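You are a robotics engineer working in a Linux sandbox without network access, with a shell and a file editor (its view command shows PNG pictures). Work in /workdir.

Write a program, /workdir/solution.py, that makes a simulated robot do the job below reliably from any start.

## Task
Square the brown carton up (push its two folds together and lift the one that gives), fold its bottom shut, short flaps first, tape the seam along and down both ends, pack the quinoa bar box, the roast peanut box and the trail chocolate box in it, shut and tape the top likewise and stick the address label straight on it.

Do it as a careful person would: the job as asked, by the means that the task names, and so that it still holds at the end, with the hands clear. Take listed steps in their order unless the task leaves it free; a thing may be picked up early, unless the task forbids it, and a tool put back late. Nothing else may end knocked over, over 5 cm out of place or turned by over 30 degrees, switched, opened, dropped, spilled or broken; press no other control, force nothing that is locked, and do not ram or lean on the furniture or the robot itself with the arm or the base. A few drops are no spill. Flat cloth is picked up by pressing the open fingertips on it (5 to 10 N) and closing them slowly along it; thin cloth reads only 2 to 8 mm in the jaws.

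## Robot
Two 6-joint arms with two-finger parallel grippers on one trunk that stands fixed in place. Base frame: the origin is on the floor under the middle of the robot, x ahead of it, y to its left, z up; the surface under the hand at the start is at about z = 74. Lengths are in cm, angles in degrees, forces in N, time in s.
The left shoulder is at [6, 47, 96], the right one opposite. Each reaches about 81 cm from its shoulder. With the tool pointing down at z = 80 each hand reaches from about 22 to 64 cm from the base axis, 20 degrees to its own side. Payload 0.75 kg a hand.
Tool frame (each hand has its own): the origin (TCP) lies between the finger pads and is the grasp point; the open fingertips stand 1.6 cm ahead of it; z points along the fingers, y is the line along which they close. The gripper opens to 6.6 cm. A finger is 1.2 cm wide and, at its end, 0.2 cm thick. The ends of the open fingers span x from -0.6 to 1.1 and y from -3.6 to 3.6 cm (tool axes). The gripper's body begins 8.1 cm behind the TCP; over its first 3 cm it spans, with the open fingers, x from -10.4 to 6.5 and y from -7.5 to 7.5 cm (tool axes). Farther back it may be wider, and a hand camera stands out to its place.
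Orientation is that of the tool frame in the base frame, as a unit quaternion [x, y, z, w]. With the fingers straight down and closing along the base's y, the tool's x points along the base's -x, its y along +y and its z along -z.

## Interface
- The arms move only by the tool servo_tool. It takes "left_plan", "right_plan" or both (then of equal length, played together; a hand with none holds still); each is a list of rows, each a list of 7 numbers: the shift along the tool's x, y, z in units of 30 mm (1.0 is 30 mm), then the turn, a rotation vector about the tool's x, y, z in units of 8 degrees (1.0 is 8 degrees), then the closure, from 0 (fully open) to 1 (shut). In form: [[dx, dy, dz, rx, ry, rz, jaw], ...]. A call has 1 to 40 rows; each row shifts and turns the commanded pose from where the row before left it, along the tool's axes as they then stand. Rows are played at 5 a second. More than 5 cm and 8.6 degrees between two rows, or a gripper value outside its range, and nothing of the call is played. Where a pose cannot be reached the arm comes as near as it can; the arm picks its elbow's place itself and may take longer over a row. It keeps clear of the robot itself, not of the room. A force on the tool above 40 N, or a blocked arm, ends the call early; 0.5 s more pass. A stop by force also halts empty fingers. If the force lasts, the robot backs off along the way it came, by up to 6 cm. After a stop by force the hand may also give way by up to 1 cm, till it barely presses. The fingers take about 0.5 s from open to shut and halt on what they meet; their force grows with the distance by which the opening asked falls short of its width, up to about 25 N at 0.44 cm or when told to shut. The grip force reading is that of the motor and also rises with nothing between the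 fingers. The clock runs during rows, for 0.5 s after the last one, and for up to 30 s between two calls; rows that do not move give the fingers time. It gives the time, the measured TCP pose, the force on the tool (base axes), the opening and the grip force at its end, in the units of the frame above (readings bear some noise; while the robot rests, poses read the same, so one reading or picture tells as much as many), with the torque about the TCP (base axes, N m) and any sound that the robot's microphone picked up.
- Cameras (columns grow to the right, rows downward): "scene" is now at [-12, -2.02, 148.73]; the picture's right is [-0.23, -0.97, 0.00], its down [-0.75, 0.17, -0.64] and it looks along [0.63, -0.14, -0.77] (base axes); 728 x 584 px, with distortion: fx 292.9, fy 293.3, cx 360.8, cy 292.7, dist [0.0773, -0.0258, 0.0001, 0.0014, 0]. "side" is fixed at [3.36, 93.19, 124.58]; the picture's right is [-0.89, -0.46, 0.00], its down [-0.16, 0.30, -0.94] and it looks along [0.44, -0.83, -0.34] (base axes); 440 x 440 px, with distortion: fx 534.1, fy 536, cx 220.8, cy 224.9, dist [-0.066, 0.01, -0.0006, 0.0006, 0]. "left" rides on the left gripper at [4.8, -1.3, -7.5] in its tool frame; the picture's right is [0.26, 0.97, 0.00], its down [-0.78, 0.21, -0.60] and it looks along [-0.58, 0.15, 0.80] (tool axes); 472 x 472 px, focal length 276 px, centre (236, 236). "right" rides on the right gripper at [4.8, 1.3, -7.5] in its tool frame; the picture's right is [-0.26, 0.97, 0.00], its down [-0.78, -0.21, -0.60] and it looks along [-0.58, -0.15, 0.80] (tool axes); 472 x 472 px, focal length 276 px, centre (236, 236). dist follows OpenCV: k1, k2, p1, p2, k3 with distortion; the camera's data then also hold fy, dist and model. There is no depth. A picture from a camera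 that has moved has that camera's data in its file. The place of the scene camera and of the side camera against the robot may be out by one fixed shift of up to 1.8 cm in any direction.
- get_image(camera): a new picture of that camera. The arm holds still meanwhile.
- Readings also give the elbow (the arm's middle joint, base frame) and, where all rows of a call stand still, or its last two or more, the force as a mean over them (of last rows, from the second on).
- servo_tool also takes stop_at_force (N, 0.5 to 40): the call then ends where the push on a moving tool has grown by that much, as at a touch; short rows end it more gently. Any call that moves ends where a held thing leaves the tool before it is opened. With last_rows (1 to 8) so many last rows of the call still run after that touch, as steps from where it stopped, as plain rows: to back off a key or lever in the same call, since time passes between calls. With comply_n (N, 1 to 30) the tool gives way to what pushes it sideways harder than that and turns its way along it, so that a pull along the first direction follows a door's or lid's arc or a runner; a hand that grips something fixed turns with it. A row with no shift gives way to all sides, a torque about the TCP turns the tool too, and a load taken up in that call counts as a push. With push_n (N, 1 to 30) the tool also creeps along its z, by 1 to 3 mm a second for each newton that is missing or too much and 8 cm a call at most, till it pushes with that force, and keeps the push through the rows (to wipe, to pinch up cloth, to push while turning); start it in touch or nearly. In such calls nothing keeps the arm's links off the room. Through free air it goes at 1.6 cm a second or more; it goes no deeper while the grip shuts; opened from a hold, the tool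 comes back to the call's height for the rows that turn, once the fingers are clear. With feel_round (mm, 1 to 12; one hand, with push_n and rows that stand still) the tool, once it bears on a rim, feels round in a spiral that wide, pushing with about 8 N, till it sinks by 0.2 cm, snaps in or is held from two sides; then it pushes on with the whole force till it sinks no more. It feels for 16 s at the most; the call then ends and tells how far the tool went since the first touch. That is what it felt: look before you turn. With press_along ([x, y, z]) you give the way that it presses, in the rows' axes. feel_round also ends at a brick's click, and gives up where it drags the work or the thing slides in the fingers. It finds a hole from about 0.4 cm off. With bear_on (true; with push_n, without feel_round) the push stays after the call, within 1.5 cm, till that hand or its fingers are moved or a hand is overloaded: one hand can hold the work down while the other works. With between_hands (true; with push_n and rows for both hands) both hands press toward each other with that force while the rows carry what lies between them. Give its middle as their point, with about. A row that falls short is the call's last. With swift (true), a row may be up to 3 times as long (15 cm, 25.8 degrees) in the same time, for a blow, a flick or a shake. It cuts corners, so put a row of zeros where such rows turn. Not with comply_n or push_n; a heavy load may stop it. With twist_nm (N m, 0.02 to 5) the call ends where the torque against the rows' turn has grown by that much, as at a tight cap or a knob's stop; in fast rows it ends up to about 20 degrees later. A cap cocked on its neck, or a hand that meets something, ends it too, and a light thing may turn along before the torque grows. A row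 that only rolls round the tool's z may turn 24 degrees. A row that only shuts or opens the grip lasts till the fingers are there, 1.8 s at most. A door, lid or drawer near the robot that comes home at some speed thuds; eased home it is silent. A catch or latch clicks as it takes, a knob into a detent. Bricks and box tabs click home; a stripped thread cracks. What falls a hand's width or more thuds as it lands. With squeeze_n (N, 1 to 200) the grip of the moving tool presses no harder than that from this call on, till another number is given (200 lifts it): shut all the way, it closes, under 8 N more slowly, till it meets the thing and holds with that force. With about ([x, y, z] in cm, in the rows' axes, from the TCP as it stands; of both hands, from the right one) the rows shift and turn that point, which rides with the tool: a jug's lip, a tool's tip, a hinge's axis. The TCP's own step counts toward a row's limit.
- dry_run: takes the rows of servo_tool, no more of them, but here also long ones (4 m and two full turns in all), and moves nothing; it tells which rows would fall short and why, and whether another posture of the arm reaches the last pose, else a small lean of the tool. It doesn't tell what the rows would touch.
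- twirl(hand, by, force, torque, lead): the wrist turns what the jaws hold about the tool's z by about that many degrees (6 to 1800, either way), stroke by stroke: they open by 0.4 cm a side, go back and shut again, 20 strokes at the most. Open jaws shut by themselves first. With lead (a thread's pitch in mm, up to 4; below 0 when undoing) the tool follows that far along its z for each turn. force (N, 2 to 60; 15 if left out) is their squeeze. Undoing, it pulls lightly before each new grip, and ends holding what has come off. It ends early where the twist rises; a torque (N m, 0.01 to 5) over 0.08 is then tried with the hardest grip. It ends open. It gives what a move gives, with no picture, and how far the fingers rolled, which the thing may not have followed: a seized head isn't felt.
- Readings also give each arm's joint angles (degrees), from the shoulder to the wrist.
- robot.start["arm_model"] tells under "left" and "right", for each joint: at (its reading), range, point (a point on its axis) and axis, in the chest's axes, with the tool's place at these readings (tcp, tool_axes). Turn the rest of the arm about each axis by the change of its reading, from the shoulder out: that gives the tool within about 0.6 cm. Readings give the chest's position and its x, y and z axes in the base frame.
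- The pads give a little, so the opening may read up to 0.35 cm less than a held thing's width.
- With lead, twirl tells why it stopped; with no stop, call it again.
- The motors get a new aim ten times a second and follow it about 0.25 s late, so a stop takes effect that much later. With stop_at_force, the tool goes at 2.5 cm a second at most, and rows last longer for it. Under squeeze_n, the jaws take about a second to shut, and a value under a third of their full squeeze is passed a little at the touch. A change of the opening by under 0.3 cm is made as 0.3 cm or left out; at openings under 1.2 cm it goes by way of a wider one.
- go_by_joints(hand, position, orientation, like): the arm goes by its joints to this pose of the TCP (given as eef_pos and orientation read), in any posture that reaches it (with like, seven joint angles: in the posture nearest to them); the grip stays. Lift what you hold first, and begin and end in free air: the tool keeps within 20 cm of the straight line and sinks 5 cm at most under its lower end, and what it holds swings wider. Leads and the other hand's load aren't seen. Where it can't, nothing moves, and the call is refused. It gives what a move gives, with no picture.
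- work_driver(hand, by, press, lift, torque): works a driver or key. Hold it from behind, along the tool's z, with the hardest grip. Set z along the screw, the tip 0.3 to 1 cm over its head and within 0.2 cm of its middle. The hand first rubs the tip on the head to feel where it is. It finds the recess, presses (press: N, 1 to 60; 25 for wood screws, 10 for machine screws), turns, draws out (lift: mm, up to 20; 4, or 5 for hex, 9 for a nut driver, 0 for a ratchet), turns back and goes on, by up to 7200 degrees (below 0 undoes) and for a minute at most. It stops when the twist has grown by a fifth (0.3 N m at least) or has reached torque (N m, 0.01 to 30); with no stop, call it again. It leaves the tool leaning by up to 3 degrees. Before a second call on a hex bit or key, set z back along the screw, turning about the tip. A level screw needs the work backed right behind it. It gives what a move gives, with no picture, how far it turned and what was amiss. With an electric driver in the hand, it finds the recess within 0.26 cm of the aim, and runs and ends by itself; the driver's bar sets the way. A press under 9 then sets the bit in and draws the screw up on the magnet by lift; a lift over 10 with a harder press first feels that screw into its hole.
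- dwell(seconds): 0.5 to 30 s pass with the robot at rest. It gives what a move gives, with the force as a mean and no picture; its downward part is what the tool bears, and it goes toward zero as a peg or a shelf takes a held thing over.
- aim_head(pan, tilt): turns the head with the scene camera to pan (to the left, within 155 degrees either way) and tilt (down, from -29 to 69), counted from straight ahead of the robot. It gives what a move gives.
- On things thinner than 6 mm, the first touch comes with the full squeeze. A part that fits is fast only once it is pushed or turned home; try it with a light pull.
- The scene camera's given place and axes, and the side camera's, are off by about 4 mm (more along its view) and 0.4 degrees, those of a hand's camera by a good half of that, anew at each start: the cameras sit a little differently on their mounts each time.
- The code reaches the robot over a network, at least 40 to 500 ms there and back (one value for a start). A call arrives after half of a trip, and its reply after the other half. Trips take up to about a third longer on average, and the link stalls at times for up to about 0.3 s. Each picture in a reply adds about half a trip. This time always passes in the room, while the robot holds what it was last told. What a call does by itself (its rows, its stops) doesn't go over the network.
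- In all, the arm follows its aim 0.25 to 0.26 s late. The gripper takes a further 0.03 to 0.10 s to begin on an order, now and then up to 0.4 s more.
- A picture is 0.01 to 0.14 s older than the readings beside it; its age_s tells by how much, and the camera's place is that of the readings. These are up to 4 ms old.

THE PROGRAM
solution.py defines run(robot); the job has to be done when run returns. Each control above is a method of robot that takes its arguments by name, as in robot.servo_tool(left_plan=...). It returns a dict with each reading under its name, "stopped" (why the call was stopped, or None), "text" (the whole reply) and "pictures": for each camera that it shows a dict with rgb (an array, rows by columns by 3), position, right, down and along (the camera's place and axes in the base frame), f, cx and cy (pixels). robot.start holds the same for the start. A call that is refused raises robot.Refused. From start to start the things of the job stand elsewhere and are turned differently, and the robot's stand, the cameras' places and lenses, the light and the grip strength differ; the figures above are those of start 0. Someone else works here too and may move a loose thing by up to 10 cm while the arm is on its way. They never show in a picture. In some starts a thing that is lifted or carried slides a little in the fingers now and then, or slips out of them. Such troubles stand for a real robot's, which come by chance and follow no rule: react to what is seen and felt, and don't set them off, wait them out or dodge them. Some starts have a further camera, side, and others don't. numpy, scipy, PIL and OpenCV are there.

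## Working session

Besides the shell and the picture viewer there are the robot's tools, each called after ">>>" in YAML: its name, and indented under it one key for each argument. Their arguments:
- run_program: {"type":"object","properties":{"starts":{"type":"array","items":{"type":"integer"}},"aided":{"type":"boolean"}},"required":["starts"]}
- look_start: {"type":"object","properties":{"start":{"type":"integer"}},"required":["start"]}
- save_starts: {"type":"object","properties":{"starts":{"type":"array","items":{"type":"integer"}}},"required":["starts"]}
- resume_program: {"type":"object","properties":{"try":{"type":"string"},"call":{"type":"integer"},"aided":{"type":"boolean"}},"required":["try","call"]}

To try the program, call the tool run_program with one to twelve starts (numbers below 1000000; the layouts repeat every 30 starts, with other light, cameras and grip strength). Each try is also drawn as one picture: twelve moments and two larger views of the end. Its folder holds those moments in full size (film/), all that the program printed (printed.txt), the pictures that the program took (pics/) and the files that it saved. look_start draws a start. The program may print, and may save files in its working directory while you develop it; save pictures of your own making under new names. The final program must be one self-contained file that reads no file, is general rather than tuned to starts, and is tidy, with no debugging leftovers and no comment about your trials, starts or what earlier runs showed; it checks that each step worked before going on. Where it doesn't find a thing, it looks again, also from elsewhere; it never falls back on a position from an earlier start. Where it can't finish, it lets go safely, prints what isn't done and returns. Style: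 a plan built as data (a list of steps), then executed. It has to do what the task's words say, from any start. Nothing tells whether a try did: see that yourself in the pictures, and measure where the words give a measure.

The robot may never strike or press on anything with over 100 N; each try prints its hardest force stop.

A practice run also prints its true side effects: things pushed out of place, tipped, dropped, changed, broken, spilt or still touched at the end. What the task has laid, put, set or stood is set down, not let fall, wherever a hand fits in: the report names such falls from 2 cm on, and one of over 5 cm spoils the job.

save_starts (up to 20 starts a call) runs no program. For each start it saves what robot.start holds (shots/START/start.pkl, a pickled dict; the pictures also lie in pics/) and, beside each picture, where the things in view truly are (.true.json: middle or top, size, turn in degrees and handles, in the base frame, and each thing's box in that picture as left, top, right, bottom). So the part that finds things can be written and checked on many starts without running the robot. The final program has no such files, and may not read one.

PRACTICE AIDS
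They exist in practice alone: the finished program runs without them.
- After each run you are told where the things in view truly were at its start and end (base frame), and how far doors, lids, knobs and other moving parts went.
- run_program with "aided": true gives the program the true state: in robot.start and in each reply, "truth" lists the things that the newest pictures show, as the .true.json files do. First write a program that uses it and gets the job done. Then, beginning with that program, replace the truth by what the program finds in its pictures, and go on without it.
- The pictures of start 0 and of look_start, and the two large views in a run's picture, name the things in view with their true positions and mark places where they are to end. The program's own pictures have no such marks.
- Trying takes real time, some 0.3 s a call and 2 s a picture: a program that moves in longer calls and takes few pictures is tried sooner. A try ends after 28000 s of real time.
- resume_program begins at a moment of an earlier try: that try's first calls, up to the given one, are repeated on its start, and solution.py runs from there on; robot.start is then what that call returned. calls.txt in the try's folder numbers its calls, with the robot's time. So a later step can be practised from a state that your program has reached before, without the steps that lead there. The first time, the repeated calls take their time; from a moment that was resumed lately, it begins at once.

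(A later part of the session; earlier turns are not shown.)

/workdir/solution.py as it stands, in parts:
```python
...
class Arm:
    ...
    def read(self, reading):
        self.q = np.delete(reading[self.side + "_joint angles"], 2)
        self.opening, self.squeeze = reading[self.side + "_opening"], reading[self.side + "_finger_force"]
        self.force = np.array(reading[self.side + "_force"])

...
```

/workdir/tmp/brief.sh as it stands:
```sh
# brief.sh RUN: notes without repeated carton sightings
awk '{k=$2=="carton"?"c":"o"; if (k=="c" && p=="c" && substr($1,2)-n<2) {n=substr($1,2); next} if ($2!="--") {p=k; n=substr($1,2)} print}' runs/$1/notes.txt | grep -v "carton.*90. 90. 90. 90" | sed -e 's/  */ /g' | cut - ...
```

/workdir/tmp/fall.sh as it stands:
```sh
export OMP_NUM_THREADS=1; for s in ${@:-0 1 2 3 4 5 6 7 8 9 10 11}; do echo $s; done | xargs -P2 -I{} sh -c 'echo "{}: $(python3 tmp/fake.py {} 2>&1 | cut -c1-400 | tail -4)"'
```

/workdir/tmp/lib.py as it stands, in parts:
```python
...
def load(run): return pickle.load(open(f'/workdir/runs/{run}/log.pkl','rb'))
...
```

>>> resume_program:
  try: "120_start660"
  call: 218
  aided: true

```text
start 660: the program ran to its end; ended at 811 s after 62 calls; force stops 0; side effects: none; picture: runs/122_start660/film.png
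truly, at the start (base frame, cm): brown carton middle [43.7, -30.6, 74.2], turned -99.0 degrees; quinoa bar box middle [35.8, -8.7, 75.9], turned -24.0 degrees; brown carton inside top [39.3, -29.9, 81.8], turned -99.0 degrees; roast peanut box middle [36.1, 1.1, 76.0], turned 1.0 degrees; trail chocolate box middle [47.6, -3.7, 75.5], turned -84.0 degrees; address label middle [59.8, -2.3, 81.5], turned -124.0 degrees; brown carton back bottom flap middle [32.7, -44.0, 75.1], turned to 0.0 degrees (shut 90.0, open 0.0); brown carton back wall middle [41.4, -45.4, 75.1], turned to 178.0 degrees (shut 90.0, open 0.0); brown carton right bottom flap middle [32.5, -47.5, 74.4], turned to -0.0 degrees (shut 90.0, open 0.0); brown carton front bottom flap middle [35.0, -29.2, 74.2], turned to 0.0 degrees (shut 90.0, open 0.0); brown carton left bottom flap middle [35.9, -25.8, 74.8], turned to 0.0 degrees (shut 90.0, open 0.0); brown carton back top flap middle [50.2, -46.7, 75.1], turned to 0.0 degrees (shut 90.0, open 0.0); brown carton left wall middle [44.3, -27.1, 74.8], turned to 2.0 degrees (shut 90.0, open 0.0); brown carton front top flap middle [52.5, -31.9, 74.2], turned to 0.0 degrees (shut 90.0, open 0.0); brown carton left top flap middle [52.7, -28.4, 74.8], turned to 0.0 degrees (shut 90.0, open 0.0); red tape gun middle [52.6, -70.8, 76.9], turned -12.0 degrees
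truly, at the end (base frame, cm): brown carton middle [42.2, -7.9, 86.6], turned 140.0 degrees; quinoa bar box middle [41.7, 20.6, 75.9], turned -90.0 degrees; brown carton inside top [37.2, -13.8, 91.1], turned 140.0 degrees; roast peanut box middle [32.1, 21.3, 76.0], turned -89.0 degrees; trail chocolate box middle [51.4, 20.8, 75.5], turned -90.0 degrees; address label middle [59.8, -2.3, 81.5], turned -124.0 degrees; red tape gun middle [53.5, -70.8, 76.9], turned -10.0 degrees
truly, parts that move: brown carton back bottom flap turns from 90 (shut) to 0 (open) degrees: 0 at the start, 0 to 90.6 on the way, 90.5 at the end; brown carton back wall turns from 90 (shut) to 0 (open) degrees: 178 at the start, 90.8 to 178 on the way, 91 at the end; brown carton right bottom flap turns from 90 (shut) to 0 (open) degrees: -0 at the start, -0 to 94.4 on the way, 93.5 at the end; brown carton front bottom flap turns from 90 (shut) to 0 (open) degrees: 0 at the start, 0 to 90.6 on the way, 90.6 at the end; brown carton left bottom flap turns from 90 (shut) to 0 (open) degrees: 0 at the start, 0 to 95.9 on the way, 95.6 at the end; brown carton back top flap turns from 90 (shut) to 0 (open) degrees: 0 at the start, 0 to 2.7 on the way, 0.5 at the end; brown carton left wall turns from 90 (shut) to 0 (open) degrees: 2 at the start, 2 to 89.2 on the way, 89 at the end; brown carton front top flap turns from 90 (shut) to 0 (open) degrees: 0 at the start, -0.4 to 2.1 on the way, 1.6 at the end
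end at call 280 13 check_tape
```

```bash
cd /workdir && sh tmp/brief.sh 122_start660 220 | tail -70
```

```text
#218 -- 13 tape the bottom
#219 carton [ 37.7 -13.9 86.5] yaw 140 wall 89 q 0.66 [ 54. 53. -32. 95.] T [42.1, -7.8, 86.6] 140.0 90
#233 (-13.8, 3.0, -15.0, -90.0) roller [-15.2 -0.1 3. ] true [-14.6 2.8 3.8] [-5. -1. -7.] 2.18 
#234 gauge [-0.4 0.2 2.9] q 10
#235 (-13.3, -4.2, -25.0, -90.0) roller [-14.7 -0.1 -4.2] true [-14. -0. -3.8] [-0. 0. -2.] 2.18 
#236 (-11.3, -4.2, -25.0, -90.0, 0.0) roller [-12.9 -0.1 -4.7] true [-12.2 0. -4.3] [ 6. 0. -5.] 2.18 
#237 (-11.3, -4.2, -25.0, -90.0, 9.0) roller [-12.2 -0.1 -4.7] true [-12. -0.2 -4.6] [ 8. -5. -4.] 2.24 rip
#238 (-11.3, -0.5, -25.0, -90.0, 0.0) roller [-13. -0.1 -0.7] true [-12. -0.5 -0.4] [ 3. -0. -5.] 2.18 rip, rip
#239 (-11.8, 1.8, -12.5, -90.0) roller [-13.3 -0. 1.5] true [-12.5 -0.4 1.7] [ 5. 0. -3.] 2.18 
#241 (-10.2, 0.8, 0.0, 0.0, 0.0) roller [-10.3 -0. 1.7] true [-9.3 -0.4 1.9] [ 5. 2. -3.] 2.18 
#242 gauge [ 0.2 -0.3 -0.3] q 9
#244 (-10.2, 0.8, 0.0, 0.0, 0.0) roller [-10.2 -0. 1.9] true [-9.2 -0. 2. ] [-3. -1. -6.] 2.18 
#245 (-10.2, 0.0, 0.0, 0.0, 12.0) roller [-10.3 -0.1 1. ] true [-9.2 0. 1.2] [ 2. 0. 10.] 2.18 rip
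#246 (-10.2, 0.0, 0.0, 0.0, 12.0) roller [-10.3 -0.1 1. ] true [-9.2 0. 1.2] [ 2. 1. 11.] 2.18 
#247 (-7.6, 0.0, 2.7, 0.0, 12.0) roller [-7.9 0.4 0.7] true [-6.9 0.7 1.2] [5. 1. 7.] 2.18 rip
#248 (-5.2, 0.0, 5.5, 0.0, 12.0) roller [-5.4 0.2 0.7] true [-4.2 0.3 1.2] [4. 1. 6.] 2.18 rip, rip
#249 (-2.8, 0.0, 8.3, 0.0, 12.0) roller [-3.1 -0.1 0.8] true [-2.1 0.2 1.1] [2. 1. 8.] 2.18 rip
#251 gauge [ 0.2 -0.3 0.2] q 8
#252 (-0.3, 0.0, 12.6, 0.0, 12.0) roller [-0.3 0.1 0.7] true [0.9 0.4 1.2] [2. 0. 5.] 2.18 rip, rip
#253 (2.3, 0.0, 17.1, 0.0, 12.0) roller [ 1.8 -0.3 0.7] true [2.8 0.3 1.1] [ 0. -2. 6.] 2.18 rip
#254 (4.9, 0.0, 22.9, 0.0, 12.0) roller [ 4.9 -0.2 0.9] true [5.8 0.2 1.2] [ 1. -3. 5.] 2.18 rip
#255 (7.5, 0.0, 31.2, 0.0, 12.0) roller [ 8. -0.1 0.7] true [9.1 0.6 1.1] [-0. -1. 3.] 2.18 rip, rip
#256 (10.1, 0.0, 39.3, 0.0, 12.0) roller [10.3 -0.1 0.8] true [11.5 0.6 1.1] [ 1. -3. 3.] 2.18 rip
#257 (12.5, 0.0, 50.0) 0.5 roller [13.6 0.1 1.2] true [14.6 0.8 1.5] [ 1. -5. -4.] 2.18 
#259 (12.2, 0.0, 56.0, 90.0) 0.5 roller [14.2 0. 0. ] true [15.6 0.9 0. ] [-1. 3. -4.] 2.18 
#260 (11.8, -1.9, 62.0, 90.0) 0.5 roller [13.5 -0.1 -1.4] true [14.7 0.5 -1.3] [ 1. -3. -4.] 2.18 
#261 (11.3, -1.9, 62.0, 90.0, 0.0) 0.5 roller [12.3 0.1 -1.7] true [13.6 0.7 -1.7] [ 1. -4. -3.] 2.18 
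#262 (11.3, -1.9, 62.0, 90.0, 7.0) 0.5 roller [11.9 0.2 -1.8] true [13.2 1. -1.8] [-2. -1. -4.] 2.18 rip
#263 (11.3, -5.7, 62.0, 90.0, 0.0) 0.5 roller [12.5 0.1 -6.2] true [14. 0.9 -6.3] [ 1. -2. -4.] 2.21 rip
#264 (11.8, -4.0, 36.0, 90.0) 0.5 roller [12.9 0.4 -4.4] true [14.5 0.8 -4.3] [-0. -4. -4.] 2.18 snap
#265 (0.0, 8.0, 10.0) 0.5 roller [-0.1 0.5 8.8] true [1.1 0.8 9.3] [ 1. 1. -6.] 2.18 
#277 taped [1 1 1 1 1 1 1 1 1 1 1 1 1]
#279 taped [1 1 1 1 1 1 1 1 1 1 1 1 1]
```

```bash
cd /workdir && grep -n "def " src/50_job.py && sed -n '/^def find_gun/,/^def check_tape/p' src/50_job.py | head -260
```

```text
25:    def __init__(self, robot):
42:    def look(self, arm=None):
47:    def seek(self, name, fit, near):
62:    def on_table(self, view):
65:    def find_box(self, name):
67:        def fit(view):
75:    def find_gun(self):
77:        def fit(sides, view):
89:    def label_in(self, view):
92:    def find_label(self):
97:    def find_carton(self):
101:        def fit(view):
115:    def find_flat(self, beyond=0.0):
121:    def find_seam(self):
127:    def glance(self, view, radius=2):
135:    def take_stock(self):
147:    def retreat(self):
162:    def withdraw(self, *arms):
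170:    def route(self, arm, pose, over=None):
176:    def ceiling(self):
180:    def raised(arm, pose, over):
191:    def others(self, *names):
194:    def calibrate(self):
212:    def grip_for(self, name, pitches=(0, 12, -12, 24, -24)):
224:    def slide_box(self, name, goal):
242:    def take_box(self, name, *pitches):
268:    def set_down(self, pose):
278:    def open_spot(self, name, *pitches):
284:        def free(way):
289:        def handy(way):
299:    def set_aside(self, name, ahead, inset):
308:    def hemmed_in(self, name):
311:    def uncover(self, name, *place):
317:    def pack(self, name, across, floor, facing, lean):
339:    def is_packed(self, name):
356:    def short_of_label(self, fold, yaw=-90):
360:    def short_of_gun(self, fold, yaw=-90):
366:    def flat_spot(self):
372:    def draw_flat(self):
376:        def press(arm, fold, yaw, up=0.0, push=np.zeros(3)):
399:    def meet_folds(self, stop, lift, along):
406:    def open_flat(self):
414:        def stop(force):
417:        def play(*stages):
428:    def square_up(self):
436:        def stop(force):
439:        def lift(angle, force=0.0, down=0.0):
461:    def bearings(self, arm, stations, face, spot):
479:    def carry(self, stations, spot):
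484:        def merit(pair):
491:        def at(place, force=0.0, off=0.0):
495:        def play(*stages, **options):
508:    def check_turned(self, goal):
514:    def stand_up(self):
533:    def turn_over(self):
543:    def spot(self, work):
549:    def upper_flaps(self, short):
555:    def check_flaps(self, short, angles, slack):
566:    def swing(self, spot, seam, slack):
575:        def miss(rim, yaw):
578:        def way(arm, side, along, slant, flip, skew):
597:    def bend(self, left, right):
602:        def pinch(arm, stage, style, gap=0.0, back=0.0):
605:        def room(arm, style):
608:        def play(stages, gap=0.0, back=0.0, **options):
625:    def face_flaps(self, touches):
632:    def break_crease(self, paths, folding, backing, short, stance):
645:    def fold_upright(self, paths, folding, backing, short, radius):
650:    def splay(self, attempt=None):
656:    def fold_short(self, side, radius):
669:    def set_short(self):
681:    def free_long(self):
690:    def fold_long(self):
711:    def gun_grip(gun):
715:    def gun_skew(gun):
719:    def lay_gun_ready(self):
734:    def tip_gun(self, gun):
739:        def way(side, pitch, skew):
751:    def fetch_gun(self, gun, side):
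758:        def way(flip, pitch, laps):
764:        def room(poses):
773:    def gun_pulls(gun, side):
782:    def lead_gun(self, poses):
792:    def gun_lift(self, gun):
798:    def gun_approach(self, gun):
804:    def take_gun(self):
820:    def put_gun(self):
834:    def tape(self):
853:    def check_tape(self):
868:    def patch(self, across=3.1):
873:    def label_skew(self):
875:        def room(skew):
882:    def nudge(self):
891:    def stick_label(self):
912:        def press(along, force=0.0, up=0.0):
915:        def dabs(*places):
931:    def label_stays(self, view):
935:    def is_labelled(self):
```

```bash
cd /workdir && sed -n 72,88p src/50_job.py && sed -n 708,868p src/50_job.py && cat tmp/mk.py && sh tmp/brief.sh 121_start660 200 | tail -40
```

```text
        return self.seek(name, fit, self.corner + vec(20, -22, 0))

    def find_gun(self):
        """Find the tape gun, lying or else standing; also tells where its hub faces."""
        def fit(sides, view):
            region = within(view, Block(self.corner + vec(32, -70, 2), 0, vec(64, 96, 4)))
            fits = ((fit_gun(view, region, side), side) for side in sides)
            return next((found for found in fits if found[0]), None)

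        near = self.corner + vec(30, -84, 0)
        try:
            self.things["gun"], side = self.seek("tape gun", partial(fit, (1, -1)), near)
        except Trouble:
            self.things["gun"], side = self.seek("tape gun", partial(fit, (0,)), near)
        return self.things["gun"], side

    # ------------------------------------------------------------ taping

    @staticmethod
    def gun_grip(gun):
        return Pose(gun.middle + gun.axes @ GUN_GRIP, frame(heading(gun.yaw, 52), y=-gun.axes[:, 1]), OPEN)

    @staticmethod
    def gun_skew(gun):
        """By how much the gun points to the left of the right arm; the wrist needs some to take it from behind."""
        return wrap(gun.yaw - yaw_of(gun.middle - SHOULDER))

    def lay_gun_ready(self):
        """If the hand cannot take the gun as it lies, bring it round by its handle."""
        for _ in range(6):
            (gun, side), home = self.find_gun(), self.home
            if side == 0:
                self.tip_gun(gun)
            elif side < 0 or abs(wrap(gun.yaw - home.yaw)) > 45 or np.linalg.norm(gun.middle - home.middle) > 15:
                self.fetch_gun(gun, side)
            elif self.gun_skew(gun) < min(13, self.gun_skew(home) - 4) or reach("right", [self.gun_grip(gun)]) < 1:
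                way = [Block(gun.middle + (home.middle - gun.middle) * t, gun.yaw + wrap(home.yaw - gun.yaw) * t, GUN) for t in np.linspace(0, 1.05, 4)]
                self.lead_gun([handle_grip(place.middle + place.axes @ vec(-6, -1.8, 0.3), place.yaw, 85) for place in way])
            else:
                return
        raise Trouble("the tape gun does not lie ready to hand")

    def tip_gun(self, gun):
        """Push a standing gun over by the top of its roll, so that its hub comes up if there is room for that."""
        body, arm, axes = self.body, self.right, gun.axes @ RESTS[0][0]
        top, roller = gun.middle + axes @ ROLL.mean(0) + 3.3 * Z, Block(gun.middle + axes @ ROLLER, gun.yaw, vec(5, 6, 4))

        def way(side, pitch, skew):
            push = heading(gun.yaw - 90 * side)
            hand = frame(heading(gun.yaw - 90 * side + skew, pitch), x=-Z)
            poses = [tip_pose(top + push * along + Z * up, hand, 0.0) for along, up in ((-6, 0), (-2.6, 0), (4.5, 0), (4.5, 5))]
            room = min(clearance(poses, self.others("gun")), clearance(poses[:2], [roller]), 1)
            return min(reach("right", poses), 8) + 10 * room + side - abs(skew) / 90, poses

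        _, poses = max((way(*style) for style in product((1, -1), (70, 55, 40), range(-180, 180, 30))), key=lambda option: option[0])
        body.go(arm, *self.route(arm, poses[0], max(self.ceiling(), roller.middle[2] + 5)))
        body.go(arm, *poses, step=0.7)
        self.withdraw(arm)

    def fetch_gun(self, gun, side):
        """Lift a fallen gun by the end of its handle till it hangs, stand it on its nose and lay it down at home, hub up."""
        home, handle = self.home, gun.middle + gun.axes @ vec(-8.5, -1.8 * side, 0)
        spot = vec(48, home.middle[1], TABLE)
        facing = home.yaw + wrap(gun.yaw + 90 * (1 - side) - home.yaw)
        laying = (0, 31, 40), (0, 24, 40), (-5, 21, 48), (-9, 17, 62), (-9, 11, 76), (-6, 3.5, 80)      # ahead, up, pitch

        def way(flip, pitch, laps):
            stations = [(handle, facing, pitch), (handle + 4 * Z, facing, pitch)]
            stations += [(spot + 31 * Z, yaw, 90) for yaw in np.linspace(facing + 360 * laps, home.yaw, 7)]
            stations += [(spot + home.axes @ vec(ahead, 0, up), home.yaw, slope) for ahead, up, slope in laying]
            return [handle_grip(*station, flip) for station in stations + [(home.middle + home.axes @ vec(-10, -1.8, 0.6), home.yaw, 80)]]

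        def room(poses):
            joints = np.array([inverse("right", *pose[:2]) for pose in poses])
            return (min(reach("right", poses + [backed(poses[0], 6)]), 15) - abs(np.diff(joints, axis=0)).max() / 10
                    + 10 * min(clearance(poses[:2], self.others("gun") + [TABLETOP]), 1) - 20 * poses[0].axes[2, 2])

        poses = max((way(*style) for style in product((1, -1), range(50, 131, 10), (0, 1, -1))), key=room)
        self.lead_gun(poses if reach("right", poses[:2]) > 3 else max(self.gun_pulls(gun, side), key=room))

    @staticmethod
    def gun_pulls(gun, side):
        """Ways to draw a far gun nearer: by its handle, or with the fingertips pressed on its roll."""
        out, roll = yaw_of(gun.middle - SHOULDER), gun.middle + gun.axes @ vec(4, 0, 1.2)
        for pitch in (40, 50, 65):
            grips = [Pose(gun.middle + gun.axes @ vec(along, -1.8 * side, 0.7), frame(heading(out, pitch), y=flip * gun.axes[:, 1]), 0.0)
                     for along, flip in product((-13.5, -6.5), (1, -1))]
            for grip in grips + [tip_pose(roll, frame(heading(out, pitch), x=-Z), 0.0)]:
                yield [grip, shifted(grip, -12 * heading(out))]

    def lead_gun(self, poses):
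        """Grip the gun's handle at the first of some poses and let go at the last."""
        body, arm = self.body, self.right
        body.go(arm, *self.route(arm, backed(poses[0], 6, OPEN)))
        body.go(arm, poses[0]._replace(gap=OPEN), step=1.0)
        body.go(arm, Pose(gap=0.0), squeeze_n=200)
        body.go(arm, *poses, step=1.0, swing=3, free=False)
        body.go(arm, Pose(gap=OPEN), Pose(), backed(poses[-1], 6, OPEN), free=False)
        self.withdraw(arm)

    def gun_lift(self, gun):
        """Joint angles with the gun just above a place, nose down low over the table, and raised to clear the carton."""
        nose_down = frame(heading(30, 48), x=-Z)
        return [inverse("right", *shifted(self.gun_grip(gun), 4.5 * Z)[:2]),
                *[inverse("right", vec(self.corner[0] + 21, y, z), nose_down) for y, z in ((-48, 99), (-40, 115))]]

    def gun_approach(self, gun):
        """Joint angles with the open hand high above the gun, and just behind its handle."""
        grip = self.gun_grip(gun)
        q = inverse("right", *backed(grip, 7)[:2])
        return np.r_[inverse("right", grip.p + vec(-5, 0, 22.5), grip.axes)[:3], q[3:]], q

    def take_gun(self):
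        body, arm, (gun, _) = self.body, self.right, self.find_gun()
        body.go(arm, *arm.through(self.gun_approach(gun)[0]))
        view = self.look(arm)
        gun = fit_gun(view, within(view, gun._replace(size=gun.size + vec(20, 20, 0)))) or gun
        grip = self.gun_grip(gun)
        body.go(arm, *arm.through(self.gun_approach(gun)[1]))
        body.go(arm, grip, step=1.0)
        body.go(arm, Pose(gap=0.0), squeeze_n=200)
        if abs(arm.opening - 2.2) > 0.5:
            raise Trouble("the tape gun is not in the hand")
        self.put_back[arm] = self.put_gun
        self.gun_hold = grip.axes.T @ gun.axes @ turn(Y, 10)        # it tips till its handle meets the palm
        arm.lever = self.gun_hold @ (ROLLER - GUN_GRIP)
        body.go(arm, *arm.through(*self.gun_lift(gun)), step=2, free=False)

    def put_gun(self):
        body, arm, grip = self.body, self.right, self.gun_grip(self.home)
        low = self.carton.seam[0][2] + 8 - (arm.pose.p + arm.pose.axes @ arm.lever)[2]
        if low > 1:
            body.go(arm, self.raised(arm, arm.pose, hand_points(arm.pose)[:, 2].min() + low), step=1.5)
        body.go(arm, *arm.through(*self.gun_lift(self.home)[::-1]), step=2)
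        body.go(arm, grip._replace(gap=0.0), step=0.5, free=False)
        arm.lever = Z * TIP
        self.put_back.pop(arm, None)
        body.go(arm, grip._replace(gap=0.0), Pose(gap=OPEN), Pose(), backed(grip, 7), step=1.5, free=False)
        body.go(arm, *arm.through(self.gun_approach(self.home)[0]))
        self.things["gun"] = self.home
        self.withdraw(arm)

    def tape(self):
        """Tape the seam and down both ends; the left hand holds the flaps and the carton down."""
        if self.fresh_tape:
            return
        body, left, (rim, yaw) = self.body, self.left, self.find_seam()
        body.go(left, *self.route(left, straddle(rim, yaw, 6), rim[2] + 7))
        body.go(left, straddle(rim, yaw, 3.5, 4), straddle(rim, yaw, 0, 10), straddle(rim, yaw, 0, 19), step=0.7)
        if not self.glance(self.look()) or left.lag[2] < -1.5:
            raise Trouble("the flaps are not held shut")
        self.take_gun()
        run = TapeRun(self)
        run.far_half()
        body.go(left, straddle(rim, yaw), straddle(rim, yaw, 3), steady(rim, yaw, 3), steady(rim, yaw), steady(rim, yaw, 0, 19), step=1.0, free=False)
        run.near_half()
        self.flaps[self.carton.upper], self.fresh_tape = 90, True
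        body.go(left, steady(rim, yaw), steady(rim, yaw, 4), free=False)
        self.withdraw(left)
        self.put_gun()

    def check_tape(self):
        """Look at the seam and the near end, and with the right hand at the seam and the far end."""
        self.fresh_tape = False
        arm, (rim, yaw) = self.right, self.find_seam()
        way, across = heading(yaw), heading(yaw + 90)
        spots = rim + TAPE_SPOTS @ [way, Z]
        near = taped(self.look(), spots[2:], across)
        self.body.go(arm, *self.route(arm, Pose(rim - 18 * way + 3 * Z, frame(-Z + 0.25 * X + 0.13 * way, x=-way), OPEN)))
        far = taped(self.look(arm), spots[:-2], across)
        self.withdraw(arm)
        if not np.r_[far[:2], far[2:] | near[:-2], near[-2:]].all():
            raise Trouble("the tape has gaps")

    # ------------------------------------------------------------ the label

    def patch(self, across=3.1):
# mk.py exp [run snapshot]: development build -> solution.py, then the kinematic check
import sys,pickle,glob,base64,zlib,subprocess
src=''.join(open(f).read() for f in sorted(glob.glob('src/[0-8]*.py')))+open('src/dev_pre.py').read()
if len(sys.argv)>3:
    S=pickle.load(open(f'runs/{sys.argv[2]}/log.pkl','rb'))['snaps'][sys.argv[3]]; print('resume',sys.argv[2],'call',S['n'])
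    src+=f'SNAP=pickle.loads(zlib.decompress(base64.b64decode({base64.b64encode(zlib.compress(pickle.dumps(S)))!r})))\n'
    src+=f'FROM={sys.argv[-1]!r}\n'
else: src+='SNAP=None\n'
open('solution.py','w').write(src+open('src/dev_post.py').read()+open(f'exp/{sys.argv[1]}.py').read())
#218 -- 13 tape the bottom
#219 carton [ 37.7 -13.9 86.5] yaw 140 wall 89 q 0.67 [ 54. 53. -32. 96.] T [42.1, -7.8, 86.6] 140.0 90
#233 (-13.8, 3.0, -15.0, -90.0) roller [-15.3 -0. 3. ] true [-14.7 1.4 3.3] [-5. -1. -6.] 2.18 
#234 gauge [-0.1 0.1 1.5] q 11
#235 TROUBLE the move was stopped: stopped in row 9 (left hand): the force on the tool passed its limit at 40 N (the readings are from after the stop); the commanded pose is now the measured one [('ne
#242 carton [ 37.4 -13.5 86.5] yaw 141 wall 88 q 0.64 [ 54. 52. -32. 96.] T [41.8, -7.4, 86.6] 141.0 90
#274 carton [ 37.4 -13.5 86.5] yaw 141 wall 88 q 0.61 [ 54. 53. -32. 98.] T [41.8, -7.4, 86.6] 141.0 90
#287 (-13.8, 3.0, -15.0, -90.0) roller [-15. 0. 3.] true [-14.6 2.7 3.8] [-6. -1. -7.] 2.18 thud
#288 gauge [-0.7 -0.1 2.3] q 10
#289 (-13.3, -4.2, -25.0, -90.0) roller [-14.8 0.1 -4.4] true [-14.1 0.5 -4.2] [ 0. -0. -3.] 2.18 
#290 (-11.3, -4.2, -25.0, -90.0, 0.0) roller [-12.9 -0. -4.7] true [-12.4 0.2 -4.7] [ 7. 0. -4.] 2.18 
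#291 (-11.3, -4.2, -25.0, -90.0, 9.0) roller [-12. 0.1 -4.8] true [-12. 0.6 -5.2] [10. -4. -3.] 2.24 rip
#292 (-11.3, -0.5, -25.0, -90.0, 0.0) roller [-13. 0. -0.7] true [-12.5 0. -0.8] [ 2. 1. -6.] 2.18 rip, rip
#293 (-11.8, 1.8, -12.5, -90.0) roller [-13.1 0.2 1.3] true [-12.4 0.2 1.2] [ 3. 0. -4.] 2.18 
#295 (-10.2, 0.8, 0.0, 0.0, 0.0) roller [-10.2 0.1 1.6] true [-9.7 -0.1 1.6] [ 3. 0. -4.] 2.18 
#296 gauge [ 0.3 -0.3 -0. ] q 8
#298 (-10.2, 0.8, 0.0, 0.0, 0.0) roller [-10.2 -0.1 2. ] true [-9.7 -0.2 2. ] [-2. -0. -5.] 2.18 
#299 (-10.2, 0.0, 0.0, 0.0, 12.0) roller [-10.4 -0.2 1.2] true [-9.5 -0.2 1.2] [ 3. 0. 15.] 2.18 rip
#300 (-10.2, 0.0, 0.0, 0.0, 12.0) roller [-10.4 -0.2 1.2] true [-9.5 -0.2 1.2] [ 2. -1. 12.] 2.18 
#301 (-7.6, 0.0, 2.7, 0.0, 12.0) roller [-8. 0.6 0.9] true [-7.3 0.6 1.1] [3. 0. 7.] 2.18 rip
#302 (-5.2, 0.0, 5.5, 0.0, 12.0) roller [-5.4 0.1 0.8] true [-4.7 0. 1.2] [3. 0. 6.] 2.18 rip
#303 (-2.8, 0.0, 8.3, 0.0, 12.0) roller [-2.9 0.2 0.7] true [-2.1 0.3 1.2] [3. 1. 8.] 2.18 rip
#305 gauge [ 0.2 -0.1 -0.1] q 7
#306 (-0.3, 0.0, 12.6, 0.0, 12.0) roller [-0.3 0.1 0.8] true [0.5 0.3 1.2] [ 1. -1. 3.] 2.18 rip, rip
#307 (2.3, 0.0, 17.1, 0.0, 12.0) roller [ 2.1 -0.2 0.7] true [ 2.7 -0.1 1.2] [-0. -2. 5.] 2.18 rip
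#308 (4.9, 0.0, 22.9, 0.0, 12.0) roller [ 4.6 -0.2 0.8] true [5.3 0. 1.2] [ 1. -2. 6.] 2.18 rip
#309 (7.5, 0.0, 31.2, 0.0, 12.0) roller [ 7.8 -0. 0.8] true [8.4 0.3 1.2] [ 1. -4. 4.] 2.18 rip, rip
#310 (10.1, 0.0, 39.3, 0.0, 12.0) roller [10.5 -0.1 0.8] true [11.2 0.4 1.2] [ 1. -5. 2.] 2.18 rip
#311 (12.5, 0.0, 50.0) 0.5 roller [13.8 0.3 0.9] true [14.7 0.7 1.2] [ 0. -4. -5.] 2.18 
#313 (12.2, 0.0, 56.0, 90.0) 0.5 roller [14.1 0.3 -0.7] true [15.2 0.7 -0.6] [-1. 4. -5.] 2.18 
#314 (11.8, -1.9, 62.0, 90.0) 0.5 roller [13.3 0.1 -1.6] true [14.3 0.5 -1.3] [ 0. -1. -3.] 2.18 
#315 (11.3, -1.9, 62.0, 90.0, 0.0) 0.5 roller [12.4 0.4 -1.7] true [13.3 0.8 -1.5] [ 1. -4. -4.] 2.18 
#316 (11.3, -1.9, 62.0, 90.0, 7.0) 0.5 roller [12.2 0.5 -1.9] true [13.3 1. -1.8] [-3. 1. -2.] 2.18 rip
#317 (11.3, -5.7, 62.0, 90.0, 0.0) 0.5 roller [12.4 0.4 -6.3] true [13.8 0.9 -6.5] [ 1. -2. -4.] 2.21 rip
#318 (11.8, -4.0, 36.0, 90.0) 0.5 roller [12.9 0.5 -4.4] true [14.3 0.8 -4.3] [ 0. -4. -6.] 2.21 snap
#319 (0.0, 8.0, 10.0) 0.5 roller [-0.2 0.5 8.9] true [0.7 0.5 9.3] [-0. 0. -7.] 2.18 
#322 TROUBLE the move was stopped: stopped in row 18 (right hand): the held thing left the tool; the commanded pose is now the measured one [('tape', 'self.put_gun()'), ('put_gun', 'body.go(arm, *arm.
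#355 TROUBLE the tape gun was not found [('carry_out', 'action(job, *arguments)'), ('lay_gun_ready', '(gun, side), home = self.find_gun(), self.home'), ('find_gun', 'self.things["gun"], side = self.se
#378 TROUBLE the tape gun was not found [('carry_out', 'action(job, *arguments)'), ('lay_gun_ready', '(gun, side), home = self.find_gun(), self.home'), ('find_gun', 'self.things["gun"], side = self.se
```

```bash
cd /workdir && tail -40 runs/121_start660/calls.txt | cut -c1-150; ls runs/121_start660 | head -40; cat src/80_plan.py
```

```text
345 1004.4 s get_image
346 1008.5 s servo_tool
347 1008.7 s get_image
348 1014.6 s servo_tool
349 1020.1 s servo_tool
350 1020.3 s get_image
351 1023.2 s servo_tool
352 1023.4 s get_image
353 1027.8 s servo_tool
354 1028.0 s get_image
355 1032.5 s servo_tool
356 1032.7 s get_image
357 1033.7 s servo_tool
358 1035.7 s servo_tool
359 1037.8 s servo_tool
360 1039.7 s servo_tool
361 1041.8 s servo_tool
362 1042.1 s get_image
363 1043.0 s get_image
364 1043.8 s get_image
365 1048.9 s servo_tool
366 1049.1 s get_image
367 1052.4 s servo_tool
368 1052.6 s get_image
369 1056.8 s servo_tool
370 1057.0 s get_image
371 1062.9 s servo_tool
372 1068.4 s servo_tool
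373 1068.5 s get_image
374 1071.4 s servo_tool
375 1071.6 s get_image
376 1076.0 s servo_tool
377 1076.2 s get_image
378 1080.6 s servo_tool
379 1080.9 s get_image
380 1081.9 s servo_tool
381 1083.8 s servo_tool
382 1086.0 s servo_tool
383 1087.9 s servo_tool
384 1090.0 s servo_tool
219s.png
220s.png
223s.png
224s.png
226r.png
234s.png
236strouble.png
242s.png
243s.png
250s.png
251s.png
253l.png
255l.png
257l.png
260r.png
262r.png
273s.png
274s.png
277s.png
278s.png
280r.png
288s.png
296s.png
305s.png
323strouble.png
329s.png
330s.png
340s.png
341s.png
343l.png
345l.png
347l.png
350r.png
352r.png
354r.png
356strouble.png
362s.png
363s.png
364s.png
366l.png


# ---------------------------------------------------------------- the plan

def closing(end):
    """The steps that shut and tape the carton's upper end."""
    to_fold, to_tape = (Job.swing, "folding", 91, 2.5), (Job.swing, "taping", 138)
    return [
        (f"fold the {end}'s right short flap", [(Job.splay, 2), to_fold, (Job.fold_short, "right", 3.0)]),
        (f"fold the {end}'s left short flap", [(Job.splay, 2), to_fold, (Job.fold_short, "left", -0.8)]),
        (f"press the {end}'s short flaps down", [to_fold, (Job.set_short,)]),
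        (f"turn the carton for taping the {end}", [(*to_tape, 2.0)]),
        (f"fold the {end}'s long flaps", [(Job.free_long,), (*to_tape, 2.8), (Job.fold_long,)]),
        (f"tape the {end}", [(*to_tape, 2.8), (Job.lay_gun_ready,), (Job.tape,), (Job.check_tape,)]),
    ]


def plan():
    """The steps: what each achieves, and its actions.  An action checks its result, and a step that fails is begun again."""
    quinoa, peanut, chocolate = "quinoa bar box", "roast peanut box", "trail chocolate box"
    aside = {peanut: (5, 4.3), quinoa: (14.5, 5), chocolate: (24, 6)}
    inside = {quinoa: (4.0, 0.7, 180, 13), peanut: (-2.4, 0.7, 180, -9), chocolate: (1.4, 4.6, 90, 0)}
    to_pack = (Job.swing, "packing", 174, 2.5)
    return [
        ("line up the cameras with the arms", [(Job.calibrate,)]),
        ("find the things", [(Job.take_stock,)]),
        *[(f"move the {name} out of the way", [(Job.set_aside, name, *aside[name])]) for name in aside],
        ("square the carton up", [(Job.draw_flat,), (Job.open_flat,), (Job.square_up,)]),
        ("stand it bottom up", [(Job.stand_up,)]),
        ("splay the bottom's long flaps", [(Job.splay,)]),
        *closing("bottom"),
        ("turn the carton over", [(Job.turn_over,)]),
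        ("spread the top flaps", [to_pack, (Job.bend, (-58, -33), (-72, -41))]),
        *[(f"pack the {name}", [(Job.uncover, name, *aside[name]), to_pack, (Job.pack, name, *inside[name])]) for name in inside],
        ("raise the top flaps", [to_pack, (Job.bend, (6, -10), (10, -10))]),
        *closing("top"),
        ("stick the address label on", [(Job.stick_label,)]),
    ]


def carry_out(job, actions):
    """Try a step up to four times; gives None once it has worked, else the last trouble."""
    troubles, last = (Trouble, job.robot.Refused), None
    for job.attempt in range(4):
        try:
            for action, *arguments in actions:
                action(job, *arguments)
            return None
        except troubles as trouble:
            last = trouble
        for _ in range(3):
            with suppress(*troubles):
                job.retreat()
                break
    return last


def run(robot):
    job, steps = Job(robot), plan()
    for number, (_, actions) in enumerate(steps):
        trouble = carry_out(job, actions)
        if trouble is not None:
            print(f"Stopped because {trouble}.  Not done: {'; '.join(what for what, _ in steps[number:])}.")
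            return
    print("The carton is packed, taped and labelled.")
```

```bash
cd /workdir && sed -n 318,332p runs/121_start660/calls.txt; python3 tmp/mk.py one 121_start660 end 13; python3 - <<'E'
import pickle
S=pickle.load(open('runs/121_start660/log.pkl','rb'))['snaps']['end']
print(S['n'], S['job'].keys(), S['job'].get('fresh_tape'), S['job'].get('put_back'))
for a in S['arms']: print({k:(v if k!='reading' else '..') for k,v in a.items()})
E
```

```text
318 913.9 s servo_tool
319 919.4 s servo_tool
320 922.1 s servo_tool
321 927.6 s servo_tool
322 932.4 s servo_tool
323 932.6 s get_image
324 933.7 s servo_tool
325 935.6 s servo_tool
326 937.7 s servo_tool
327 939.8 s servo_tool
328 944.1 s servo_tool
329 944.3 s get_image
330 945.3 s get_image
331 953.9 s servo_tool
332 956.0 s servo_tool
resume 121_start660 call 384
384 dict_keys(['head', 'corner', 'things', 'carton', 'hoped', 'flaps', 'home', 'gun_hold', 'fresh_tape', 'attempt']) True None
{'side': 'left', 'zero': array([-0.44012998,  0.10159951, -0.39525971,  2.26152788, -2.08522652,
       -1.95565304]), 'mount': array([-0.27193566, -0.09838976,  0.04774148,  0.02517368, -0.25343672,
       -0.13354903]), 'drift': array([ 1.        ,  0.80119131,  1.        , -1.        , -1.        ,
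        1.        ]), 'lever': array([0. , 0. , 1.6]), 'q': array([  7.3, -22.1, 116.2,  -2.5,  88.8,   8.9]), 'opening': 6.59, 'squeeze': 0.2, 'force': array([0.1, 0.4, 1.7]), 'gap': 6.6, 'goal': ('Pose', array([ 30.,  44., 104.]), array([[-1.00000000e+00, -5.24022437e-18, -3.63154789e-17],
       [ 5.14731657e-18,  1.00000000e+00,  1.86101579e-19],
       [-3.66409275e-17, -6.19792563e-19, -1.00000000e+00]]), 6.6, array([0., 0., 0.])), 'aim': (array([ 29.25874566,  44.75216607, 103.82013634]), array([[-0.99913164, -0.02509081, -0.03326271],
       [-0.02668726,  0.99846886,  0.04845341],
       [ 0.03199605,  0.04929902, -0.99827144]])), 'strain': array([0., 0., 0., 0., 0., 0.])}
{'side': 'right', 'zero': array([-0.08670207, -0.10804558,  0.05748198, -0.69341843, -1.14918854,
        0.45689101]), 'mount': array([-0.0868552 , -0.14085938, -0.14185332,  0.13369994, -0.00401682,
        0.01044809]), 'drift': array([ 1.        ,  0.55792295,  1.        , -1.        , -1.        ,
        1.        ]), 'lever': array([0. , 0. , 1.6]), 'q': array([-32. , -14.4, 109.1,   0.5,  86.4, -32.3]), 'opening': 6.59, 'squeeze': 0.1, 'force': array([0.2, 0. , 2.4]), 'gap': 6.6, 'goal': ('Pose', array([ 30., -62., 104.]), array([[-1.00000000e+00, -5.71995114e-17, -3.92932262e-18],
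       [ 5.76223467e-17,  1.00000000e+00, -5.09663425e-18],
       [-5.23345347e-18,  6.31666431e-18, -1.00000000e+00]]), 6.6, array([0., 0., 0.])), 'aim': (array([ 29.84201104, -61.60315122, 104.0643577 ]), array([[-0.99994869, -0.00687255, -0.00744149],
       [-0.00697945,  0.99987143,  0.01443631],
       [ 0.00734132,  0.01448751, -0.9998681 ]])), 'strain': array([0., 0., 0., 0., 0., 0.])}
```

>>> resume_program:
  try: "121_start660"
  call: 384
  aided: true

```text
start 660: the program ran to its end; ended at 1366 s after 88 calls; force stops 5, the hardest at 54 N; side effects: none; picture: runs/123_start660/film.png
truly, at the start (base frame, cm): brown carton middle [43.7, -30.6, 74.2], turned -99.0 degrees; quinoa bar box middle [35.8, -8.7, 75.9], turned -24.0 degrees; brown carton inside top [39.3, -29.9, 81.8], turned -99.0 degrees; roast peanut box middle [36.1, 1.1, 76.0], turned 1.0 degrees; trail chocolate box middle [47.6, -3.7, 75.5], turned -84.0 degrees; address label middle [59.8, -2.3, 81.5], turned -124.0 degrees; brown carton back bottom flap middle [32.7, -44.0, 75.1], turned to 0.0 degrees (shut 90.0, open 0.0); brown carton back wall middle [41.4, -45.4, 75.1], turned to 178.0 degrees (shut 90.0, open 0.0); brown carton right bottom flap middle [32.5, -47.5, 74.4], turned to -0.0 degrees (shut 90.0, open 0.0); brown carton front bottom flap middle [35.0, -29.2, 74.2], turned to 0.0 degrees (shut 90.0, open 0.0); brown carton left bottom flap middle [35.9, -25.8, 74.8], turned to 0.0 degrees (shut 90.0, open 0.0); brown carton back top flap middle [50.2, -46.7, 75.1], turned to 0.0 degrees (shut 90.0, open 0.0); brown carton left wall middle [44.3, -27.1, 74.8], turned to 2.0 degrees (shut 90.0, open 0.0); brown carton front top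 flap middle [52.5, -31.9, 74.2], turned to 0.0 degrees (shut 90.0, open 0.0); brown carton left top flap middle [52.7, -28.4, 74.8], turned to 0.0 degrees (shut 90.0, open 0.0); red tape gun middle [52.6, -70.8, 76.9], turned -12.0 degrees
truly, at the end (base frame, cm): brown carton middle [35.5, -7.5, 86.6], turned 153.0 degrees; quinoa bar box middle [41.7, 20.6, 75.9], turned -90.0 degrees; brown carton inside top [31.9, -14.3, 91.1], turned 153.0 degrees; roast peanut box middle [32.1, 21.3, 76.0], turned -89.0 degrees; trail chocolate box middle [51.4, 20.8, 75.5], turned -90.0 degrees; address label middle [59.8, -2.3, 81.5], turned -124.0 degrees; red tape gun middle [51.8, -56.8, 76.7], turned 138.0 degrees; brown carton back wall middle [27.8, -20.8, 86.6], turned to 92.6 degrees (shut 90.0, open 0.0); brown carton back bottom flap middle [29.2, -18.1, 94.0], turned to 52.9 degrees (shut 90.0, open 0.0)
truly, parts that move: brown carton back bottom flap turns from 90 (shut) to 0 (open) degrees: 0 at the start, 0 to 90.4 on the way, 52.9 at the end; brown carton back wall turns from 90 (shut) to 0 (open) degrees: 178 at the start, 90.8 to 178 on the way, 92.6 at the end; brown carton right bottom flap turns from 90 (shut) to 0 (open) degrees: -0 at the start, -0 to 91.5 on the way, 91.4 at the end; brown carton front bottom flap turns from 90 (shut) to 0 (open) degrees: 0 at the start, 0 to 90.4 on the way, 53.3 at the end; brown carton left bottom flap turns from 90 (shut) to 0 (open) degrees: 0 at the start, 0 to 92 on the way, 91.8 at the end; brown carton back top flap turns from 90 (shut) to 0 (open) degrees: 0 at the start, -0.9 to 2.6 on the way, 0.4 at the end; brown carton left wall turns from 90 (shut) to 0 (open) degrees: 2 at the start, 2 to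 89.2 on the way, 87.4 at the end; brown carton front top flap turns from 90 (shut) to 0 (open) degrees: 0 at the start, -3.4 to 2.1 on the way, -1.8 at the end
#400 13 check_tape TROUBLE the carton was not found
#422 13 check_tape TROUBLE the carton was not found
#444 13 check_tape TROUBLE the carton was not found
#466 13 check_tape TROUBLE the carton was not found
GAVE UP tape the bottom the carton was not found
end at call 472 13 check_tape
```

```bash
cd /workdir; sh tmp/brief.sh 123_start660 260 | tail -30; ls runs/123_start660 | head -30
```

```text
#384 -- 13 tape the bottom
#400 TROUBLE the carton was not found [('swing', 'body, (rim, yaw) = self.body, self.find_seam()'), ('find_seam', 'if not (self.find_carton() if self.body.stirred else self.ca'), ('find_carton', 'self.carton, self.hoped, self.body.stirred = self.seek("cart')] 
#422 TROUBLE the carton was not found [('swing', 'body, (rim, yaw) = self.body, self.find_seam()'), ('find_seam', 'if not (self.find_carton() if self.body.stirred else self.ca'), ('find_carton', 'self.carton, self.hoped, self.body.stirred = self.seek("cart')] 
#444 TROUBLE the carton was not found [('swing', 'body, (rim, yaw) = self.body, self.find_seam()'), ('find_seam', 'if not (self.find_carton() if self.body.stirred else self.ca'), ('find_carton', 'self.carton, self.hoped, self.body.stirred = self.seek("cart')] 
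#466 TROUBLE the carton was not found [('swing', 'body, (rim, yaw) = self.body, self.find_seam()'), ('find_seam', 'if not (self.find_carton() if self.body.stirred else self.ca'), ('find_carton', 'self.carton, self.hoped, self.body.stirred = self.seek("cart')] 
385s.png
386s.png
388l.png
390l.png
392l.png
395r.png
397r.png
399r.png
401strouble.png
407s.png
408s.png
410l.png
412l.png
414l.png
417r.png
419r.png
421r.png
423strouble.png
429s.png
430s.png
432l.png
434l.png
436l.png
439r.png
441r.png
443r.png
445strouble.png
451s.png
452s.png
454l.png
```

View /workdir/runs/123_start660/film.png

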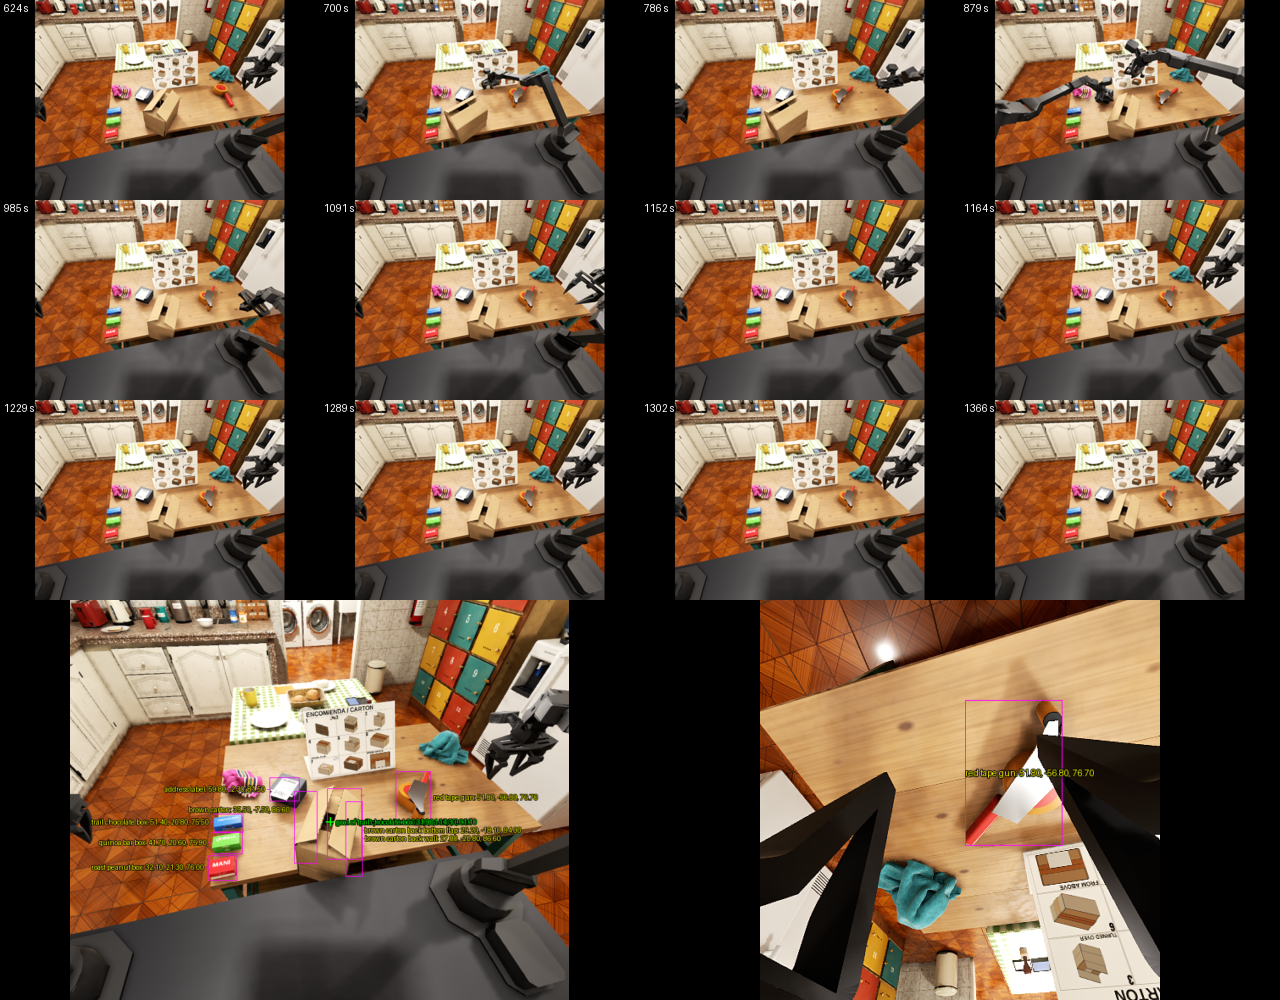

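```bash
cd /workdir && python3 tmp/mk.py plain && timeout 200 sh tmp/fall.sh 0 7 | tail -8; cat src/[0-8]*.py > solution.py && python3 -m pyflakes solution.py; python3 -c "import ast;ast.parse(open('solution.py').read())"; cp -r src src_124; md5sum solution.py
```

```text
0: end at call 527 26 stick_label 
7: end at call 527 26 stick_label 
3397147a55deb55d28e19763ee9adfc8  solution.py
python3.13: No module named pyflakes
```

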